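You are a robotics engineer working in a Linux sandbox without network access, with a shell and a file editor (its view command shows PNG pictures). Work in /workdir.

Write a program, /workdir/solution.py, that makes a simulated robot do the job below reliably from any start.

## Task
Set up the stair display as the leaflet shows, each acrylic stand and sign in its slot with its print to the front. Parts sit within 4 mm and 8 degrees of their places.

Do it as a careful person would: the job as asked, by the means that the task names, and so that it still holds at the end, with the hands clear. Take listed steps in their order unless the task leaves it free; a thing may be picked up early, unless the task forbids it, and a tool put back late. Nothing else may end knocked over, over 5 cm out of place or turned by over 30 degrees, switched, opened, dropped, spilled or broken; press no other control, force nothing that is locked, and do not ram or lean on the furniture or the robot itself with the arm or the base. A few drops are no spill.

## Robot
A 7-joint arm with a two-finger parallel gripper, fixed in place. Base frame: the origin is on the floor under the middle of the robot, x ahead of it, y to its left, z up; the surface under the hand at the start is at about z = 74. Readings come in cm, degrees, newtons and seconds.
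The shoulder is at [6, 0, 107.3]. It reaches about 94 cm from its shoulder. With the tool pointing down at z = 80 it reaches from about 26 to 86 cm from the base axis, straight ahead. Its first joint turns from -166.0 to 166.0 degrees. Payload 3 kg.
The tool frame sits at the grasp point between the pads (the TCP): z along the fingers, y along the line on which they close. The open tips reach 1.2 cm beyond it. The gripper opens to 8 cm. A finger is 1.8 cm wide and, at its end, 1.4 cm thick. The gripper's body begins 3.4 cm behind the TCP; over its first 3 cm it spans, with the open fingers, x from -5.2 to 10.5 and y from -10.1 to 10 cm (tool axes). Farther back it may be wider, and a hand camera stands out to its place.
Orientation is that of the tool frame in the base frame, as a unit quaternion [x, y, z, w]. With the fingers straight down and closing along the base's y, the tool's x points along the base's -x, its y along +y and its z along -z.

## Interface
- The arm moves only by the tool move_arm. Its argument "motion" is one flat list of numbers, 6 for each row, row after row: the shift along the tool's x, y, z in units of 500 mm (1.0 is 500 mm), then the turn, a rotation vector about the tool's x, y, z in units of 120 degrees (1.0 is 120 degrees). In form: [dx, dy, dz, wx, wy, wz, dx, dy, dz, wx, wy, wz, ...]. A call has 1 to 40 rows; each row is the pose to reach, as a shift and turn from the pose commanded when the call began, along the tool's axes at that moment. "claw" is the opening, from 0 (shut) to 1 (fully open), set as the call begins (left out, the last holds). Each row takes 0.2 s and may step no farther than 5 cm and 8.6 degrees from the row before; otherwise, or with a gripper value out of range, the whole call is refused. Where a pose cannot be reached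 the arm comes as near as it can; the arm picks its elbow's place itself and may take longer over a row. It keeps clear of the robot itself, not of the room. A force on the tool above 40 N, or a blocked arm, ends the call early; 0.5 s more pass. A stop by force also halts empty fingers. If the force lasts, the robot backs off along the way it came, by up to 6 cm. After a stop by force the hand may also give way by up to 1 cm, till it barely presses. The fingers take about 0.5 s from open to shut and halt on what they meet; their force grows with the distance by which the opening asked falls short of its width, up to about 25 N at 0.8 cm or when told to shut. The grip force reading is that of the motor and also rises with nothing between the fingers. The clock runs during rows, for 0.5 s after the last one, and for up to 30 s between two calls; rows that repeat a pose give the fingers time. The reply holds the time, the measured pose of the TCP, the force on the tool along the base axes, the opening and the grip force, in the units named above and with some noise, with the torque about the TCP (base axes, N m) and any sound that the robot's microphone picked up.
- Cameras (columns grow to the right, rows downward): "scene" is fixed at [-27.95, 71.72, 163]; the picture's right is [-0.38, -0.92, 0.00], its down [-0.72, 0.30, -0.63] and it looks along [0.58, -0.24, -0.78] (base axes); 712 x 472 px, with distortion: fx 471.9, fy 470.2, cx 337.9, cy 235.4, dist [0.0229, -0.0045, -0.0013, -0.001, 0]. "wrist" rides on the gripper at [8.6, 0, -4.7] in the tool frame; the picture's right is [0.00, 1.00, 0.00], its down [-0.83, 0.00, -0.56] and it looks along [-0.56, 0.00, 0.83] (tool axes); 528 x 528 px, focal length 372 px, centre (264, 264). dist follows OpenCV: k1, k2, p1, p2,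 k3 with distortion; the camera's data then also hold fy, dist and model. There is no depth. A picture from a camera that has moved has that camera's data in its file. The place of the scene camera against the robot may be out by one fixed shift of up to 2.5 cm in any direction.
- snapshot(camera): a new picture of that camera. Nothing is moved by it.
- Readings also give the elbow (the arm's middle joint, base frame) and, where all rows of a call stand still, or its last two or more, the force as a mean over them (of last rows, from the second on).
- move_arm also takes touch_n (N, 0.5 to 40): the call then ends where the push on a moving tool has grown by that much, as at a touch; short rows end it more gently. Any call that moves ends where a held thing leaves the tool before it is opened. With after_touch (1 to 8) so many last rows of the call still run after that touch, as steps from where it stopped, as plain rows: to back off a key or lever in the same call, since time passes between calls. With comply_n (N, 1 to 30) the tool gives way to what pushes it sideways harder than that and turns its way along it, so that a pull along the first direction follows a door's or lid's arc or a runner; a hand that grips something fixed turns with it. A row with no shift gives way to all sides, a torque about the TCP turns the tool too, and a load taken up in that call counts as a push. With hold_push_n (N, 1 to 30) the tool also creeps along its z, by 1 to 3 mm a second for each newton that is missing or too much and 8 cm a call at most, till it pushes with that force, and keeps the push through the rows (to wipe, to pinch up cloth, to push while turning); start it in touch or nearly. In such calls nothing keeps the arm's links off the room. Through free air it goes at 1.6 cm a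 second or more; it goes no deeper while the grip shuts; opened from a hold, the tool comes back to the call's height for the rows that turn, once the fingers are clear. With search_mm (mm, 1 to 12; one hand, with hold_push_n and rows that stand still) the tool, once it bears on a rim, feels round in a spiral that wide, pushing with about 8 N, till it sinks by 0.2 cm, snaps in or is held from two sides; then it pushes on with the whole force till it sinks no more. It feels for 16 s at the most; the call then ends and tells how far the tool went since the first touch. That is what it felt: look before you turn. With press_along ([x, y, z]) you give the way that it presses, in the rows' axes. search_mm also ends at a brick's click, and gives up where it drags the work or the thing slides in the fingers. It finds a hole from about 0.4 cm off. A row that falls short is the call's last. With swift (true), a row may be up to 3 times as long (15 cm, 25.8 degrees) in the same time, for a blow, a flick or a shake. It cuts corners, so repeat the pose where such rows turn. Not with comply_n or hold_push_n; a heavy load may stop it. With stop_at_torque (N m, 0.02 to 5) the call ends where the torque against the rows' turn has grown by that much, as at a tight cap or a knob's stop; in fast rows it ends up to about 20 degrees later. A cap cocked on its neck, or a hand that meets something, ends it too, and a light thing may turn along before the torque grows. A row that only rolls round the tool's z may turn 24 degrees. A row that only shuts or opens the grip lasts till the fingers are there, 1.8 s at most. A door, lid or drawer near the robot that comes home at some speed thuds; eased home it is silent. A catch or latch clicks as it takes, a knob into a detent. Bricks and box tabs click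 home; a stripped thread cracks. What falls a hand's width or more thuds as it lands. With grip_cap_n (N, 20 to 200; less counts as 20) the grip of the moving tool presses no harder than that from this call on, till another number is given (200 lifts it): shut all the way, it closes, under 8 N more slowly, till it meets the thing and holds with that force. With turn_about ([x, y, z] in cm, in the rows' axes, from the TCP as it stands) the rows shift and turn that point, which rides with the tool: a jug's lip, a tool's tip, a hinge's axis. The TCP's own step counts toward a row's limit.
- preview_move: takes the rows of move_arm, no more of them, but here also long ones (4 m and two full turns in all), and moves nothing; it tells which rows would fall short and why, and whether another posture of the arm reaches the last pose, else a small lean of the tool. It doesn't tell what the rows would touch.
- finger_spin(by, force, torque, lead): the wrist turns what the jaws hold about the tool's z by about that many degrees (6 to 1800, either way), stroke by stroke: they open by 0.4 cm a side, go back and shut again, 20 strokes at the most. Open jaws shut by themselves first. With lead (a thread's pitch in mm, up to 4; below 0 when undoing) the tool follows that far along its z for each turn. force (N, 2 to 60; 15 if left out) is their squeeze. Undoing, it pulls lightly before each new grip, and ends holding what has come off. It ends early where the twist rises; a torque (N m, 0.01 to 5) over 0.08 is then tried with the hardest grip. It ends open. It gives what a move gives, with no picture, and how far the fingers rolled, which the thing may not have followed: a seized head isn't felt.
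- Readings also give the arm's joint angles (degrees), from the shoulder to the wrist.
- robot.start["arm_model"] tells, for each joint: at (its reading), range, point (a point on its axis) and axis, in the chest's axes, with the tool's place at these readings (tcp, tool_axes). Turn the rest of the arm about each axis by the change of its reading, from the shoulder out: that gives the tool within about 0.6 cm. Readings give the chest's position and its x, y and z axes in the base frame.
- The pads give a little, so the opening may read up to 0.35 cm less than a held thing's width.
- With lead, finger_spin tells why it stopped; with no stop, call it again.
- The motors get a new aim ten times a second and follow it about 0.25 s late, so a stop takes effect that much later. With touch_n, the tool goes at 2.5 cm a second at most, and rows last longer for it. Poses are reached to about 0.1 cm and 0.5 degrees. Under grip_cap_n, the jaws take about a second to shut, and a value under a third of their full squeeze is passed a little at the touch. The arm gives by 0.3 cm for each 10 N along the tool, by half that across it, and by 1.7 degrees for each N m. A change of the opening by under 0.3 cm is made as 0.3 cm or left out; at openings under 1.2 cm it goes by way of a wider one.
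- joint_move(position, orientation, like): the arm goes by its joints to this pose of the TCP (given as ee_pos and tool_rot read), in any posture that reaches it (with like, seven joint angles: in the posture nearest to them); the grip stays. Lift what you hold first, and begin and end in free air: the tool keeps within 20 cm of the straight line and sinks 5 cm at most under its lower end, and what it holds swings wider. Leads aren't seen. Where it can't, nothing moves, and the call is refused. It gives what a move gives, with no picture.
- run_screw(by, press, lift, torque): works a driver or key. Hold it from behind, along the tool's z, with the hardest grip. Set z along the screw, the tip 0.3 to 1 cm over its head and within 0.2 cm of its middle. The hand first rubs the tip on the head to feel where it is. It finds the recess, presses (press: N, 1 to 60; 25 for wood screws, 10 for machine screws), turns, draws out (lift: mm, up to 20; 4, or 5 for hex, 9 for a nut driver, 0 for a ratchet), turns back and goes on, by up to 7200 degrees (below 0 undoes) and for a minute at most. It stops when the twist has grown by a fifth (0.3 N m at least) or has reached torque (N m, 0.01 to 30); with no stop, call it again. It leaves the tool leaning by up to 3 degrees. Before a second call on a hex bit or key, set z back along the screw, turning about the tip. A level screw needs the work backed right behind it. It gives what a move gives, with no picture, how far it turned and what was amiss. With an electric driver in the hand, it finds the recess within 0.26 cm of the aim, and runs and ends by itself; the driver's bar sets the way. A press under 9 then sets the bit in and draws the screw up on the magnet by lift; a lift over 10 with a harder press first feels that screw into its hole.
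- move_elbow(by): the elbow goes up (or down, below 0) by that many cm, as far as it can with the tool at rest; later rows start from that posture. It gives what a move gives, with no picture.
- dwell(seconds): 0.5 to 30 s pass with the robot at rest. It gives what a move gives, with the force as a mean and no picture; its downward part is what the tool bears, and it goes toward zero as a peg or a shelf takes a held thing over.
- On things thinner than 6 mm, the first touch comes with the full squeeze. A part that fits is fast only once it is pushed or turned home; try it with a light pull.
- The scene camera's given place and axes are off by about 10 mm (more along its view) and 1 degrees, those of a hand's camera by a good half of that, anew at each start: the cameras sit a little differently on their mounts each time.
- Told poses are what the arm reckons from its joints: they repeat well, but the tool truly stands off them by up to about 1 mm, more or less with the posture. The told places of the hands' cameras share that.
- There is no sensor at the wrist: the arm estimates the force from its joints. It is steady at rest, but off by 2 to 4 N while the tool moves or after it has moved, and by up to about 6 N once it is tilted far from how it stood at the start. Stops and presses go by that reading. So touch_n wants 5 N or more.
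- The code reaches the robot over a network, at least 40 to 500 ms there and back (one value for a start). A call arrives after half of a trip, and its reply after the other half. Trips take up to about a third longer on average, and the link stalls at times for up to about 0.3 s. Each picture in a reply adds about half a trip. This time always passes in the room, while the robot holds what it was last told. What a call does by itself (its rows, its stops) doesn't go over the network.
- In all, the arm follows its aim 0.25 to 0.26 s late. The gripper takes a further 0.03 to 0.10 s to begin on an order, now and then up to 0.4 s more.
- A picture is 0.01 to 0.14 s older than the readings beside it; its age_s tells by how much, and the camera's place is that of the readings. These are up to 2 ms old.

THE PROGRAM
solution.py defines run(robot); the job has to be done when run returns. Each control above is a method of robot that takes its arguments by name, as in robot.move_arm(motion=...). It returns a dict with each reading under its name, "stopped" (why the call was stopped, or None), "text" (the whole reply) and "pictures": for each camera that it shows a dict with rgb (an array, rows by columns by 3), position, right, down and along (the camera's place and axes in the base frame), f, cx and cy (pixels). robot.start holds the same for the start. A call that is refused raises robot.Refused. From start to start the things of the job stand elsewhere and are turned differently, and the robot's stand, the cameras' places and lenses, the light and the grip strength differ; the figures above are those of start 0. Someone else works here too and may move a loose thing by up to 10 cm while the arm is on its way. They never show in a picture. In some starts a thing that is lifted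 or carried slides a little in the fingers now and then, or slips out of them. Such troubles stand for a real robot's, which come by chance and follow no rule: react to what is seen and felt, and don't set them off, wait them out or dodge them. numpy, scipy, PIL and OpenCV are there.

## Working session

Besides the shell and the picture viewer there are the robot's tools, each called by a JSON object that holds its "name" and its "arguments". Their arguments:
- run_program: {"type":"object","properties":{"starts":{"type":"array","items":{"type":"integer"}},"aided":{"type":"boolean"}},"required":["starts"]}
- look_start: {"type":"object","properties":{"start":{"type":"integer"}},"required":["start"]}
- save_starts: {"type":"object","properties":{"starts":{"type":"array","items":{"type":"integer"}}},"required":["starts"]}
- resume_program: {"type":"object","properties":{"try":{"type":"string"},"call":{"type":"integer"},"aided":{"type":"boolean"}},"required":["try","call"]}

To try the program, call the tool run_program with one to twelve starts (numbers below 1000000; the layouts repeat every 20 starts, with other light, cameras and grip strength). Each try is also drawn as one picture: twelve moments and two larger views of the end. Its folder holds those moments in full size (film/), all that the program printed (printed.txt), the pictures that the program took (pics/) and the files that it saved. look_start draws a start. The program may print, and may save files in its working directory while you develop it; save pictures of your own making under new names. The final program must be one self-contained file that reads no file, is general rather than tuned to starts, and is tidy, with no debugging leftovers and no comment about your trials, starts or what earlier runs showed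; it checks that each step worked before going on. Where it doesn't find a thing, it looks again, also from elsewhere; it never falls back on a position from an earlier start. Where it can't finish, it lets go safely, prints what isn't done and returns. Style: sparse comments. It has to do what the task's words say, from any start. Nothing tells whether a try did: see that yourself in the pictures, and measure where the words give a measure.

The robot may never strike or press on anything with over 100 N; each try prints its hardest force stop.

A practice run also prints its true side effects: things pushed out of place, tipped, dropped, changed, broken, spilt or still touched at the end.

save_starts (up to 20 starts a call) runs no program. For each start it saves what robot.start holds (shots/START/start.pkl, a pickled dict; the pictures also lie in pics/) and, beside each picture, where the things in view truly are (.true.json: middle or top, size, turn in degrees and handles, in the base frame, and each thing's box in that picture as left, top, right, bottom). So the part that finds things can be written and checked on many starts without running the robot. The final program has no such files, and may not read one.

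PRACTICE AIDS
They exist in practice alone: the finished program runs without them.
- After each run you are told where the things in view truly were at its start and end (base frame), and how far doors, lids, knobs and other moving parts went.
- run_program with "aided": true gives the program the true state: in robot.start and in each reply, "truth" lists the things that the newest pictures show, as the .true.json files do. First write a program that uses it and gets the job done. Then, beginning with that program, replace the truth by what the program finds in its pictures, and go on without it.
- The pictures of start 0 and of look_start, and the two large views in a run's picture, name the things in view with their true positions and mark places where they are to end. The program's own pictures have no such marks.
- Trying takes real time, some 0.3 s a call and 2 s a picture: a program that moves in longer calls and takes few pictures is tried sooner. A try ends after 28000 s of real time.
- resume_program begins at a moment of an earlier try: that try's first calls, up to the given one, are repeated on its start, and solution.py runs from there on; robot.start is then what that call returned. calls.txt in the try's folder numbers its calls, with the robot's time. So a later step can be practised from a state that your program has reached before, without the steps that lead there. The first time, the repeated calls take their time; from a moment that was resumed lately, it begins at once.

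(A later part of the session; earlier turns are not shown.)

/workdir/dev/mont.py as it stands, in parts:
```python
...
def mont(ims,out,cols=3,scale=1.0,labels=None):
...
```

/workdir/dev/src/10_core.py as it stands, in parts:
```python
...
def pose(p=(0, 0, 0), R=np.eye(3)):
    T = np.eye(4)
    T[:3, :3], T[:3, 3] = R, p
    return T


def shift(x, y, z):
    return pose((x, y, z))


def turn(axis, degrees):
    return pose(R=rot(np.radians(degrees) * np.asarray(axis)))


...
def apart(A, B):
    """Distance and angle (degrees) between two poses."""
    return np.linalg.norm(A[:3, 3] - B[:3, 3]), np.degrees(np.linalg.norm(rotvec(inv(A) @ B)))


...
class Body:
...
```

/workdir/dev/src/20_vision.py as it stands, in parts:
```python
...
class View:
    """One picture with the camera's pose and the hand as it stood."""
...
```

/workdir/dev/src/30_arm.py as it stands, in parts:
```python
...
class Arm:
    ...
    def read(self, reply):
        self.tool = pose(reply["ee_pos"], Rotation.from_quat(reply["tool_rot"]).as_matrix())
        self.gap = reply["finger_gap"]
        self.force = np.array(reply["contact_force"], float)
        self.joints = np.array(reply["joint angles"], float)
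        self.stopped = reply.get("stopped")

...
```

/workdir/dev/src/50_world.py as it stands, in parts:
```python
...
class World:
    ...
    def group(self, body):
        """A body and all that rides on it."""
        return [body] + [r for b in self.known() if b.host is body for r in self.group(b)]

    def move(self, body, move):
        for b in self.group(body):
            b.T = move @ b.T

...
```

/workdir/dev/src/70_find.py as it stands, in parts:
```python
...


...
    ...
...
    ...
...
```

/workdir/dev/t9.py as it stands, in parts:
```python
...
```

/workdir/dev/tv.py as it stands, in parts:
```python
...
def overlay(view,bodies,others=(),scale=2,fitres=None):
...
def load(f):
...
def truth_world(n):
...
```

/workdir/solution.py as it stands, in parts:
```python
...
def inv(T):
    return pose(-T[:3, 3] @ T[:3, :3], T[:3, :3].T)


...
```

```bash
        rows = [row for leg, step in legs if max(apart(leg[0], leg[-1])) > .05 for row in paced(leg, step, 1.6)]
        if not self.run(rows + [T], gap):
            blocked = self.arm.stopped
            self.line(shift(0, 0, 3) @ self.arm.aim)
            raise Trouble(f"the arm did not get there ({blocked})")

    def viewpoints(self, target, distance, elevation):
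        """Bearings and tool poses from which the camera sees a point, the handiest first."""
        bearings = np.arange(0, 360, 15)
        cameras = [pose(target) @ turn(Z, b - 90) @ turn(X, -90 - elevation) @ turn(Z, 180) @ shift(0, 0, -distance)
                   for b in bearings]
        tools = np.array(cameras) @ inv(self.camera @ self.mount)
        lift = self.relief().lift(tools, self.bulk(8))
        tools[:, 2, 3] += lift
        cost = strain(tools) + (lift / 3) ** 2 + [apart(T, self.arm.aim)[1] / 200 for T in tools]
        return [(bearings[i], tools[i]) for i in np.argsort(cost) if np.isfinite(cost[i])]

    def look(self, target, distance, elevation, bearing=None, unlike=()):
        """A view of a point, from near the bearing if one is given, and from none like those in unlike."""
        def off(a, b):
            return abs((a - b + 180) % 360 - 180)

        options = self.viewpoints(target, distance, elevation)
        if bearing is not None:
            options.sort(key=lambda o: off(o[0], bearing))
        options.sort(key=lambda o: max([75 - off(o[0], v.bearing) for v in unlike] + [0]))
        for bearing, T in options[:4]:
            try:
                self.travel(T, None if self.held else 8)
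            except Dropped:
                raise
            except Trouble:
                continue
            view = self.snap()
            view.bearing = bearing
            return view
        raise Trouble("no place to look from")
EOF
cat > 70_find.py <<'EOF'


# ---------------------------------------------------------------- finding things

def polar(bearing, radius):
    return np.array([SHOULDER[0], SHOULDER[1], TABLE]) + rot(np.radians(bearing) * Z) @ (radius, 0, 0)


def bearing_of(point):
    return np.degrees(np.arctan2(point[1] - SHOULDER[1], point[0] - SHOULDER[0]))


def upright_frame(body):
    """A frame at a body's middle with z up and x along the body."""
    return level(pose(body.middle, body.T[:3, :3]), body.middle[2])


class Finder:
    def __init__(self, hand, world):
        self.hand, self.world = hand, world

    def refit(self, body, views, sigma, least=.45):
        """Fits a body with all that rides on it, and takes the result if it is good."""
        group = [b for b in self.world.group(body) if b is not self.hand.held]
        found = fit(group, views, self.world.known(*group), upright_frame(body), sigma)
        if found.quality < least or found.count < 15:
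            return False
        self.world.move(body, found.move)
        return True

    def detect(self, body, guesses, views, sigma=(.8, .8, .25, .3, .3, 2.5), least=.42):
        """Puts a body, with what rides on it, at the guess that fits the pictures best."""
        was = body.T
        riders = [(b, inv(was) @ b.T) for b in self.world.group(body)] if was is not None else [(body, np.eye(4))]
        others = self.world.known(*[b for b, _ in riders])
        best, most = None, least
        for T in guesses:
            centre = apply(T, body.shape.middle)[None]
            if any(o.host is None and o.shape.distance(apply(inv(o.T), centre) * (1, 1, 0) + o.shape.middle * Z) < 1
                   for o in others):
                continue
            near = sorted(views, key=lambda v: np.linalg.norm(v.project(centre) - (264, 220)))[:2]
            found = fit([b.at(T @ local) for b, local in riders], near[:1 + (body.shape is LEAFLET)], others,
                        upright_frame(body.at(T)), sigma)
            if found.quality > most and found.count > 40:
                best, most = found.move @ T, found.quality
        if best is not None:
            for b, local in riders:
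                b.T = best @ local
        return best is not None

    def guesses(self, body, views, centre, reach):
        low, high = centre[:2] - reach, centre[:2] + reach
        if body.shape is LEAFLET:
            chart = Chart(views, TABLE + 1, low, high)
            white, other = chart.of("white"), chart.without("white")
            found = chart.match([(white, (41, 2, 0, 1.3)), (other, (41, 1.5, 0, -1)), (chart.of("table"), (44, 3, 0, -2)),
                                 (other, (49, 2, 0, 1), (44, 2, 0, 1))], 4, 5, 360)
            return [T @ turn(X, 60) for T in found]
        chart = Chart(views, TABLE + np.ptp(body.shape.corners[:, 2]), low, high)
        if body.shape is SHELF:
            return chart.blocks(SHELF, chart.of("teal"), chart.without("teal"), 6)
        inside = np.minimum(chart.of("wood") + .8 * chart.without("wood", "table"), 1)
        found = chart.blocks(body.shape, inside, chart.of("table", "pink") + .3 * chart.without("wood", "table", "pink"), 5)
        return [T @ turn(Z, a) for T in found for a in (0, 180)]

    def table_bearing(self):
        scene = View(self.hand.robot.start["pictures"]["scene"])
        points = np.array([polar(b, r) for b in range(-130, 131, 3) for r in range(45, 90, 3)])
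        pixels = scene.project(points)
        weight = (likeness(scene.colours(pixels[None])[0], ("table", "teal")) > .5) * scene.within(pixels)
        return bearing_of(weight @ points / weight.sum()) if weight.any() else 0.0

    def survey(self):
        hand, world = self.hand, self.world
        middle = self.table_bearing()
        hand.line(shift(0, 0, max(0, 112 - hand.arm.aim[2, 3])) @ hand.arm.aim, 4)
        views, missing = [], [world.base, world.leaflet, world.tray, world.rack, *world.shelves]
        for bearings, radius in (((-33, 0, 33), 66), ((60, -60), 64), ((-48, -16, 16, 48), 76), ((90, -90), 60)):
            views += [hand.look(polar(middle + b, radius), 54, 68, middle + b) for b in bearings]
            missing = self.spot(missing, views)
            if not missing:
                break
        else:
            raise Trouble("could not find the " + ", ".join(b.name for b in missing))
        near = []
        for distance, elevation in ((34, 62), (26, 78), (30, 60), (24, 70)):
            near.append(hand.look(world.base.T[:3, 3], distance, elevation, unlike=near))
        hand.mount, world.base.T = calibrate(world.base, views + near, hand.mount, .35)
        for body in (world.leaflet, world.tray, world.rack, *world.shelves):
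            self.refit(body, views + near, (.3, .3, .1, .05, .05, 1), .3)
        chart = Chart(views, TABLE, (-95, -95), (100, 95))
        cells = np.argwhere(cv2.blur(chart.of("table"), (29, 29))[::4, ::4] > .62)
        world.bare = chart.low + 2 * cells
        self.identify()

    def spot(self, missing, views):
        """Looks for things in the survey's pictures; gives back those not found."""
        world = self.world

        def detect(body):
            return self.detect(body, self.guesses(body, views, polar(0, 0), 104), views)

        if world.base in missing:
            if not self.detect(world.base, self.guesses(world.base, views, polar(0, 0), 104), views, (1, 1, .6, 1, 1, 2.5)):
                return missing
            self.balance(views)
            for doubt in (1, .4):
                self.hand.mount, world.base.T = calibrate(world.base, views, self.hand.mount, doubt)
        left = []
        for body in missing:
            if body is world.tray:
                body.T = np.eye(4)
                world.plate.sit(next(s for s in world.seats(world.plate) if s.slot == "tray"))
                for k, part in enumerate(world.stands):
                    part.sit(next(s for s in world.seats(part) if s.slot == ("tray", k)))
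            if body is world.rack:
                body.T = np.eye(4)
                for side, part in zip((-1, 1), world.panels):
                    part.sit(next(s for s in world.seats(part) if s.slot == ("rack", side)))
            if body is not world.base and not detect(body):
                for b in world.group(body):
                    b.T = None
                left.append(body)
        return left

    def balance(self, views):
        points = np.mgrid[-8:8:.5, -6:6:.5, :1].reshape(3, -1).T
        wood = np.log(np.median(np.vstack([face_colours(self.world.base, v, [], points) for v in views]), axis=0) + 6)
        gain = np.exp(np.array([PAINTS["wood"][0], 0, PAINTS["wood"][1]]) - wood + wood[1])
        self.hand.balance = self.hand.balance * gain
        for v in views:
            v.rgb = v.rgb * np.float32(gain)

    def identify(self):
        """Tells the stands in the tray apart by their prints."""
        world = self.world
        seats = [p.seat for p in world.stands]
        points = np.mgrid[-.9:1:.2, 2.4:4.3:.2, .25:.26].reshape(3, -1).T
        score = np.zeros((9, 9))
        for distance, elevation, side in ((30, 52, 0), (28, 48, 25), (28, 48, -25)):
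            view = self.hand.look(apply(world.tray.T, np.array([0, -3, 2])), distance, elevation,
                                  heading(world.tray.T) + 90 + side)
            self.refit(world.tray, [view], (.4, .4, .05, .05, .05, 1), .3)
            for k, there in enumerate(world.stands):
                colours = face_colours(there, view, [], points)
                score[:, k] += [likeness(colours, p.paints[1:]).sum() / len(points) for p in world.stands]
            parts, places = linear_sum_assignment(-score)
            if score[parts, places].min() > .2:
                break
        for part, k in zip(world.stands, places):
            part.sit(seats[k])

    def locate(self, body, view):
        """Brings the pose of a body, and of what it stands in, up to date. True if it has hardly moved."""
        root, was = body.root, body.T
        if not (self.refit(root, [view], (.3, .3, .04, .05, .05, 1)) or self.refit(root, [view], (1.5, 1.5, .04, .05, .05, 4), .6)):
            self.relocate(root)
            return False
        return apart(was, body.T)[0] < .4 and apart(was, body.T)[1] < 2

    def relocate(self, body):
        """Finds a body again that is no longer where it was."""
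        views = []
        for distance in (42, 46, 36):
            views.append(self.hand.look(body.middle, distance, 75, unlike=views))
            if body in self.world.parts and body.shape is not SHELF:
                break
            guesses = [body.T] + self.guesses(body, views, body.middle, 40)
            if distance == 36:
                guesses += [shift(x, y, 0) @ body.T for x in range(-10, 11, 4) for y in range(-10, 11, 4)]
            if self.detect(body, guesses, views, (1.2, 1.2, .1, .1, .1, 4), .55):
                return
        if body not in self.world.parts:
            raise Trouble(f"the {body.name} is not where it was")
        self.search(body, body.middle, views)

    def search(self, part, centre, views=()):
        """Finds a part that has fallen, however it lies."""
        hand, world = self.hand, self.world
        part.T = part.seat = part.host = None
        part.doubts = 0.0
        views, target = list(views), np.array([centre[0], centre[1], TABLE + 3])
        reach = 14 + part.shape.radius / 2
        for attempt in range(3):
            size = 24 + part.shape.radius
            for distance, elevation in ((size + 8 * attempt, 72), (size + 8 * attempt, 55), (size, 55 - 8 * attempt)):
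                views.append(hand.look(target, distance, elevation, unlike=views[-2:]))
            for body in (world.base, world.tray, world.rack):
                self.refit(body, views[-3:], (.4, .4, .04, .05, .05, 1.5))
            for s in world.known(part):
                if s in world.parts and s.host is None:
                    self.refit(s, views[-3:], (.4, .4, .04, .05, .05, 1.5))
            T, quality = self.pose_from(part, views[-5:], target, reach + 9 * attempt)
            if T is None:
                continue
            target = apply(T, part.shape.middle)
            close = []
            for elevation in (70, 50):
                close.append(hand.look(target, 15 + part.shape.radius, elevation, unlike=close))
            views += close
            T, quality = self.pose_from(part, views[-5:], target, 4, [T])
            if T is not None and quality > .42:
                part.T = T
                self.settle(part)
                return
        raise Trouble(f"the {part.name} is not to be seen")

    def pose_from(self, part, views, centre, reach, guesses=()):
        others = self.world.known(part)
        evidence = [Evidence(v, part.paints, others) for v in views]
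        places = seeds(evidence, centre, reach)
        levels = np.array([TABLE] + [b.corners[:, 2].max() for b in others if b.shape in (BASE, TRAY, SHELF)])
        found = [T for T, _ in silhouette_search(part.shape, evidence, places, levels)] if places else []
        found += [s.T for s in self.world.seats(part) if any(np.linalg.norm(part.at(s.T).middle - p) < 3 for p in places)]
        best, most = None, .25
        middle = part.shape.middle
        for T in [*guesses, *found]:
            for flip in (0, 180):
                guess = part.at(T @ shift(*middle) @ turn(Y, flip) @ shift(*-middle))
                result = fit([guess], views, others, upright_frame(guess), np.r_[.3, .3, .3, np.ones(3) * 20 / part.shape.radius])
                guess.T = result.move @ guess.T
                quality = result.quality * min(1, result.count / 60)
                if part.shape not in (PANEL, SHELF):
                    front, back = (printed_share(guess, views, others, side) for side in (1, -1))
                    quality -= .2 * (front is not None and front < .1) + .2 * (back is not None and back > .1)
                if quality > most:
                    best, most = guess.T, quality
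        return best, most

    def settle(self, part):
        """Takes a part as seated, or as lying flat, where it is that near to it."""
        world = self.world
        if part.shape is SHELF and part.T[2, 2] < 0:
            part.T = part.T @ shift(0, 0, -1) @ turn(X, 180)
        for seat in world.seats(part):
            if np.linalg.norm(part.corners - part.at(seat.T).corners, axis=1).max() < .4:
                part.sit(seat)
                return
        if abs(part.T[2, 2]) > np.cos(np.radians(15 / part.shape.radius)):
            centre = part.middle
            for host in [None] + [b for b in world.known(part) if b.shape in (BASE, TRAY, RACK, SHELF)]:
                z = (host.corners[:, 2].max() if host else TABLE) + np.ptp(part.shape.corners[:, 2]) / 2
                if abs(z - centre[2]) < .2 and (not host or host.shape.distance(apply(inv(host.T), centre[None] - .7 * Z)) < .1):
                    flat = level(part.T, z) @ turn(X, 180 * (part.T[2, 2] < 0))
                    part.T = pose((centre[0], centre[1], z), flat[:3, :3]) @ shift(*-part.shape.middle)
EOF
cat > 80_job.py <<'EOF'


# ---------------------------------------------------------------- the job

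# In the leaflet's order: what goes in, and the slots that it may go in.
GOALS = ([("side panel", [("groove", -1), ("groove", 1)])] * 2
         + [("shelf", [("step", k)]) for k in range(3)]
         + [(ROWS[k][j], [("shelf", k, j)]) for k, order in ((2, (0, 1, 2)), (1, (0, 1, 2)), (0, (0, 2, 1))) for j in order]
         + [("name plate", ["front"])])


class Job:
    def __init__(self, robot):
        self.world = World()
        self.hand = Hand(robot, self.world)
        self.arm = self.hand.arm
        self.finder = Finder(self.hand, self.world)
        self.failures = [0] * len(GOALS)

    def unfinished(self):
        left = []
        for i, (name, slots) in enumerate(GOALS):
            done = sum(bool(p and p.seat.proper) for p in map(self.world.holder, slots))
            if done <= GOALS[:i].count(GOALS[i]):
                left.append(i)
        return left

    def work(self):
        self.finder.survey()
        for _ in range(3):
            while self.advance():
                pass
            if self.inspect():
                break

    def advance(self):
        """Tries the next step that is open and not given up; False if there is none."""
        left = self.unfinished()
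        for i in left:
            waits = any(GOALS[k][0] in ("side panel", "shelf") and GOALS[k] != GOALS[i] for k in left if k < i)
            if self.failures[i] < 10 and not waits:
                self.failures[i] += 1
                try:
                    self.install(*GOALS[i])
                except Trouble as trouble:
                    print(f"{GOALS[i][0]}: {trouble}")
                    self.recover(trouble)
                return True
        return False

    def recover(self, trouble):
        hand = self.hand
        for _ in range(3):
            try:
                if isinstance(trouble, Dropped):
                    part, centre = hand.held, hand.held.middle
                    hand.held = part.T = None
                    hand.line(shift(0, 0, 8) @ self.arm.aim)
                    self.finder.search(part, centre)
                elif hand.held:
                    self.set_down()
                return
            except Trouble as further:
                print(further)
                trouble = further

    def install(self, name, slots):
        world = self.world
        parts = [p for p in world.parts if p.name == name and not (p.seat and p.seat.proper)]
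        for part in parts:
            if part.T is None:
                self.finder.search(part, world.base.middle)

        def goals(part):
            return [s for s in world.seats(part) if s.proper and s.slot in slots]

        for ways in (world.steps, world.detours):
            steps = sorted([s for p in parts for s in ways(p, goals(p))], key=lambda s: s.cost)
            step = next((s for s in steps[:12] if self.within_reach(s)), None)
            if step:
                break
        else:
            raise Trouble("no way to grip it")
        self.pick(step)
        self.put(step.seat, step.release)
        self.check(step.part)

    def within_reach(self, step):
        grip = GRIPS[step.part.shape][step.grip]
        pick, put = step.part.T @ grip.tool, step.seat.T @ step.release @ grip.tool
        path = [*self.hand.route(self.arm.aim, pick, 8, self.arm.joints[6]), *[pick] * 4, *self.hand.route(pick, put, 8), put]
        return self.arm.can_follow(path)

    def opening(self, part, T, width):
        """The widest useful opening that the things round a tool pose leave room for."""
        gaps = np.clip(width + np.array([1.6, 1.2, .9, .7, .55]), 1.3, 8)
        room = clearance(np.array([T] * len(gaps)), gaps, self.world.points(part), part.corners[:, 2].min())
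        return gaps[np.argmax(room >= min(.45, room.max() - .03))]

    def pick(self, step):
        hand, arm, part = self.hand, self.arm, step.part
        grip, planned = GRIPS[part.shape][step.grip], part.T
        gap = self.opening(part, part.T @ grip.tool, grip.width)
        for _ in range(3):
            T = hand.above(part.T @ grip.tool, gap)
            top = max(b.corners[:, 2].max() for b in self.world.group(part.root))
            hand.travel(shift(0, 0, max(0, top + 3.5 - T[2, 3])) @ T, gap)
            view = hand.snap()
            steady = self.finder.locate(part, view)
            if apart(planned, part.T)[0] > 1 or apart(planned, part.T)[1] > 4:
                raise Trouble("it has been moved")
            if steady:
                break
        if part.host and not self.finder.refit(part, [view], (.04, .04, .04, .5, .5, .3), .25):
            self.finder.search(part, part.middle)
            raise Trouble("it was not in its slot")
        T = part.T @ grip.tool
        hand.line(shift(0, 0, arm.aim[2, 3] - T[2, 3]) @ T)
        thin = grip.flat and part.shape is not SHELF
        if hand.line(shift(0, 0, .4 * thin) @ T, .5, touch_n=8) and thin and not hand.line(shift(0, 0, -.15) @ T, .1, touch_n=5):
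            hand.line(shift(0, 0, .04) @ arm.aim)
        reached = arm.tool[2, 3] - T[2, 3] < .3
        if not reached or not -.4 < arm.grip(0) - grip.width < .3:
            part.doubts = part.doubts + 1.5 * np.array([max(apart(g.tool, grip.tool) * np.array([1, .1])) < 1.2
                                                        for g in GRIPS[part.shape]])
            arm.grip(gap)
            hand.line(hand.above(arm.aim, gap))
            raise Trouble("the grip missed" if reached else "something is in the fingers' way")
        error = inv(T) @ arm.tool
        hand.held, hand.grip = part, grip
        hand.hold = grip.tool @ pose(error[:3, 3] * (1, 0, 1), rot(rotvec(error) * Y))
        part.seat = part.host = None
        part.doubts = 0.0
        hand.line(shift(0, 0, 1.5) @ arm.aim, .6)

    def see_held(self, view):
        """Corrects how the part sits in the fingers; it may have slid."""
        hand = self.hand
        part, across = hand.held, view.tool[:3, 1]
        up = unit(Z - across * across[2])
        frame = pose(view.tool[:3, 3], np.array([np.cross(across, up), across, up]).T)
        loose = 3 if hand.grip.flat and part.shape is not SHELF else 1
        for sigma in ((.06 * loose, .04, .3, .4, 1.2 * loose, .4), (.3 * loose, .05, .6, .6, 7, .6)):
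            found = fit([part], [view], self.world.known(part), frame, sigma)
            if found.quality > .5:
                part.T = found.move @ part.T
                hand.hold = inv(part.T) @ view.tool
                return True
        return False

    def put(self, seat, release):
        hand, arm, part = self.hand, self.arm, self.hand.held
        short = release[1, 3]
        entry = seat.depth - short

        def tool(height):
            return shift(0, 0, height) @ seat.T @ release @ hand.hold

        def look():
            view = hand.snap()
            self.see_held(view)
            return not seat.host or self.finder.locate(seat.host, view)

        for _ in range(3):
            hand.travel(hand.above(tool(entry), arm.gap))
            if look():
                break
        else:
            raise Trouble("its place is not clear to see")
        for nudge in ((0, 0), (0, 0), (.12, 0), (-.12, 0), (0, .12), (0, -.12)):
            height = arm.aim[2, 3] - tool(0)[2, 3]
            hand.line(tool(height))
            if height > entry + 2 or height < entry + .6:
                if not hand.line(tool(entry + 1), .5, touch_n=8):
                    raise Trouble("something is in the way")
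                if not look():
                    raise Trouble("its place has moved")
            off = pose(rot(np.radians(heading(seat.T)) * Z) @ (*nudge, 0))
            hand.line(off @ tool(entry + .45), .5)
            if self.insert(off @ tool(0), entry, .12 if not short else 0):
                break
            hand.line(shift(0, 0, .5) @ arm.aim, .5)
        else:
            raise Trouble("it does not go in")
        self.let_go()
        part.sit(seat)

    def insert(self, goal, entry, beyond):
        """Lowers the part by touch; True if it went far enough in to be let go."""
        arm, left = self.arm, np.inf
        for force in (7, 10, 10):
            through = self.hand.line(shift(0, 0, goal[2, 3] - beyond - arm.aim[2, 3]) @ arm.aim, .16, touch_n=force)
            left, before = arm.tool[2, 3] - goal[2, 3], left
            if through or left < .15 or left > before - .08:
                break
        return left < max(entry - .45, .2) or not entry

    def let_go(self):
        hand, part = self.hand, self.hand.held
        gap = self.opening(part, self.arm.tool, hand.grip.width)
        hand.held = None
        self.arm.grip(gap)
        hand.line(shift(0, 0, 1) @ hand.above(self.arm.aim, gap), 1.5)

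    def set_down(self):
        """Puts what the hand holds in the handiest safe place."""
        world, part = self.world, self.hand.held
        wanted = np.array([g is self.hand.grip for g in GRIPS[part.shape]])
        seats = [s for s in world.seats(part) if not s.proper] + world.table_seats(part)
        costs = [world.costs(part, s.T, world.points(part), wanted).min() + apart(s.T, part.T)[1] / 90 for s in seats]
        if not np.isfinite(min(costs, default=np.inf)):
            raise Trouble(f"no place for the {part.name}")
        self.put(seats[np.argmin(costs)], np.eye(4))
        self.check(part)

    def fault(self, part, views):
        """How a seated part is off: None if it sits well, 'high' if it has to go farther in, else 'lost'."""
        there = part.at(part.seat.T)
        others = self.world.known(*self.world.group(part))
        for sigma in ((.05, .05, .1, .7, .7, .4), (.1, .1, .45, 3, 2, 1.5)):
            found = fit([there], views, others, upright_frame(there), np.array(sigma) * (1 if part.host else 4))
            if found.quality > .55:
                break
        if found.quality < .35:
            return "lost"
        if part.host is None:
            part.T = found.move @ there.T
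            return None
        rise = (apply(found.move, there.corners) - there.corners)[:, 2]
        if rise.max() > .25:
            part.T = found.move @ there.T
            return "high"
        return None

    def check(self, part):
        """Makes sure that a part sits in its seat, pressing it home if need be."""
        hand, finder = self.hand, self.finder
        views = [hand.snap()]
        for attempt in range(4):
            if part.host:
                finder.refit(part.root, views, (.1, .1, .03, .05, .05, .4))
            fault = self.fault(part, views)
            if fault is None:
                if part.host:
                    part.sit(part.seat)
                else:
                    part.seat = None
                    finder.settle(part)
                return
            if attempt == 0:
                views.append(hand.look(part.middle, 17 + part.shape.radius, 55))
            elif fault == "high" and attempt < 3:
                self.press(part)
                views = [hand.snap()]
            else:
                break
        finder.search(part, part.middle)
        if not part.seat:
            raise Trouble("it did not stay in its slot")

    def press(self, part):
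        hand, seated = self.hand, part.at(part.seat.T)
        top = part.shape.high[1]
        spots = {SHELF: [(-8.7, 0, 0), (8.7, 0, 0)], PANEL: [(0, 7.6, 0), (5.2, top, 0)]}.get(part.shape, [(0, top, 0)])
        for spot in np.array(spots, float):
            point = apply(part.T, spot)
            point[2] = apply(seated.T, spot)[2]
            tools = np.array([pose(point) @ turn(Z, heading(seated.T) + a) @ turn(Y, t) @ DOWN @ shift(0, 0, -1.2)
                              for a in range(0, 360, 90) for t in (0, 15, -15)])
            room = clearance(tools, [0] * len(tools), self.world.points(part))
            cost = strain(tools) + np.where(room > .1, 3 * (1 - room), np.inf) + 9 * (1 + tools[:, 2, 2])
            if np.isfinite(cost.min()):
                T = tools[cost.argmin()]
                above = shift(0, 0, 1) @ hand.above(T, 0)
                hand.travel(above, 0)
                hand.line(shift(0, 0, -.1) @ T, .25, touch_n=10)
                hand.line(above)

    def inspect(self):
        """Looks the whole display over; True if all that was put in is still in place."""
        world, base = self.world, self.world.base
        centre = apply(base.T, np.array([0, 0, 6]))
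        views = [self.hand.look(centre, 34, 52, heading(base.T) + 90)]
        views.append(self.hand.look(centre, 34, 65, unlike=views))
        self.finder.refit(base, views, (.3, .3, .04, .05, .05, 1))
        before = self.unfinished()
        for part in world.parts:
            if part.seat and part.seat.proper and self.fault(part, views):
                try:
                    self.hand.look(part.middle, 17 + part.shape.radius, 55)
                    self.check(part)
                except Trouble as trouble:
                    print(f"{part.name}: {trouble}")
        return self.unfinished() == before

    def withdraw(self):
        hand, arm = self.hand, self.arm
        if hand.held:
            hand.line(shift(0, 0, TABLE - hand.held.corners[:, 2].min()) @ arm.aim, .5, touch_n=6)
            self.let_go()
        hand.line(shift(0, 0, max(0, 104 - arm.aim[2, 3])) @ arm.aim)


def run(robot):
    job = Job(robot)
    for stage in (job.work, job.withdraw):
        try:
            stage()
        except (Trouble, robot.Refused) as trouble:
            print(trouble)
    left = [GOALS[i][0] for i in job.unfinished()]
    print("Not in place: " + ", ".join(left) if left else "The display is set up.")
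EOF
cd /workdir; python3 - <<'EOF'
p='dev/src/50_world.py'
s=open(p).read()
s=s.replace("return np.vstack([apply(b.T, b.shape.points) for b in self.known(*without)])","return np.vstack([np.zeros((0, 3))] + [apply(b.T, b.shape.points) for b in self.known(*without)])")
open(p,'w').write(s)
p='dev/src/30_arm.py'
s=open(p).read()
a=s.index("    def line(self"); b=s.index("    def grip(self")
s=s[:a]+s[b:]
open(p,'w').write(s)
EOF
cat > dev/t9.py <<'EOF'
exec(open('/workdir/dev/tv.py').read())
class FakeHand:
    held=None
    def __init__(s,st): s.mount=np.eye(4); s.balance=np.ones(3); s.robot=type('R',(),{'start':st})
for f in sorted(glob.glob('runs/007_start*/shots.pkl')):
    n=int(f.split('start')[1].split('/')[0]); S=pickle.load(open(f,'rb')); st=pickle.load(open(f'shots/{n}/start.pkl','rb'))
    M=inv(pose(st['ee_pos'],Rotation.from_quat(st['tool_rot']).as_matrix()))@View(st['pictures']['wrist']).told
    V=[View(p) for p in S[:3]]
    for v in V:
        v.tool=v.told@inv(M); v.hand=[Body("finger", FINGER, ("black",), v.tool @ turn(Z, a) @ shift(0, 4, 0)) for a in (0, 180)]
    w=World(); h=FakeHand(st); F=Finder(h,w); t0=time.time()
    left=F.spot([w.base,w.leaflet,w.tray,w.rack,*w.shelves],V); tw=truth_world(n)
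    e=lambda a,b: np.round(apart(a.T,b.T),1) if a.T is not None else None
    print(n,round(time.time()-t0,1),[b.name for b in left],h.mount[:3,3].round(2),'base',e(w.base,tw.base),'tray',e(w.tray,tw.tray),'rack',e(w.rack,tw.rack),[round(min(apart(s.T,t.T)[0] for t in tw.shelves if t.T is not None),1) for s in w.shelves if s.T is not None],w.leaflet.T[:3,3].round(1) if w.leaflet.T is not None else None, round(F.table_bearing()-bearing_of(tw.base.T[:3,3])))
    if n==int(sys.argv[1]): mont([overlay(v,w.known(),scale=1) for v in V],'v/a.png',3)
EOF
python3 dev/t9.py 4
```

```text
10 7.7 [] [ 0.14 -0.07 -0.07] base [0.2 0.1] tray [0.3 0.3] rack [0.6 0.3] [np.float64(0.4), np.float64(0.3), np.float64(0.3)] [84.2 -2.  74.6] 1
14 7.7 [] [ 0.08 -0.28 -0.85] base [0.3 0.1] tray [0.4 0.2] rack [0.5 0.5] [np.float64(0.4), np.float64(0.4), np.float64(0.4)] [ 46.3 -72.5  75. ] 5
16 7.6 ['rack'] [ 0.    0.08 -1.2 ] base [0.1 0.3] tray [0.1 0.3] rack None [np.float64(0.2), np.float64(0.2), np.float64(0.1)] [82.9 -6.8 75.1] 2
2 7.9 [] [ 0.74  0.15 -0.47] base [0.7 1. ] tray [0.8 1.3] rack [1.1 1.5] [np.float64(0.7), np.float64(1.0), np.float64(0.9)] [87.2 -1.2 74.8] -7
4 7.7 [] [-0.3  -0.03 -0.2 ] base [0.2 0.4] tray [0.2 0.4] rack [0.5 0.2] [np.float64(0.2), np.float64(0.3), np.float64(0.1)] [82.7 -1.7 75.1] -3
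5 7.3 [] [-0.42  0.37  0.95] base [0.3 0.3] tray [0.4 0.1] rack [0.4 0.2] [np.float64(0.3), np.float64(0.3), np.float64(0.3)] [67.9 45.3 75.4] -5
7 7.7 ['tray'] [-0.07  0.07 -0.44] base [0.4 0.4] tray None rack [0.7 0.3] [np.float64(0.5), np.float64(0.5), np.float64(0.5)] [75.7 48.9 75.1] 7
8 7.4 [] [-0.08  0.46 -0.55] base [0.4 0.3] tray [0.4 0.1] rack [0.5 0.3] [np.float64(0.4), np.float64(0.5), np.float64(0.5)] [74.1 47.5 74.7] -19
```

```bash
cd /workdir; cat > dev/t10.py <<'EOF'
exec(open('/workdir/dev/t9.py').read().split("for f in sorted")[0])
ims=[]
for n,nm in ((16,'rack'),(7,'tray')):
    S=pickle.load(open(f'runs/007_start{n}/shots.pkl','rb')); st=pickle.load(open(f'shots/{n}/start.pkl','rb'))
    M=inv(pose(st['ee_pos'],Rotation.from_quat(st['tool_rot']).as_matrix()))@View(st['pictures']['wrist']).told
    V=[View(p) for p in S[:3]]
    for v in V:
        v.tool=v.told@inv(M); v.hand=[Body("finger", FINGER, ("black",), v.tool @ turn(Z, a) @ shift(0, 4, 0)) for a in (0, 180)]
    w=World(); h=FakeHand(st); F=Finder(h,w); F.spot([w.base,w.leaflet],V); tw=truth_world(n); b=getattr(tw,nm)
    print([np.round(apart(T,b.T),1) for T in F.guesses(b,V,polar(0,0),104)])
    v=V[2 if nm=='rack' else 0]; r=fit(tw.group(b),[v],[],b.T,(.8,.8,.25,.3,.3,2.5)); print(r.quality,r.count); tw.move(b,r.move)
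    ims.append(overlay(v,tw.group(b),scale=1.5))
mont(ims,'v/a.png',2)
EOF
python3 dev/t10.py
```

```text
[array([ 33.4, 156. ]), array([33.4, 24. ]), array([ 39.8, 156. ]), array([39.8, 24. ]), array([ 66.7, 160. ]), array([66.7, 20. ]), array([ 45.9, 152. ]), array([45.9, 28. ]), array([ 47.6, 148. ]), array([47.6, 32. ])]
0.7668040213051329 150
[array([ 30.6, 154. ]), array([30.6, 26. ]), array([  0.4, 178. ]), array([0.4, 2. ]), array([79.6, 94. ]), array([79.6, 86. ]), array([ 67.3, 142. ]), array([67.3, 38. ]), array([ 30.9, 170. ]), array([30.9, 10. ])]
0.6968424390426 801
```

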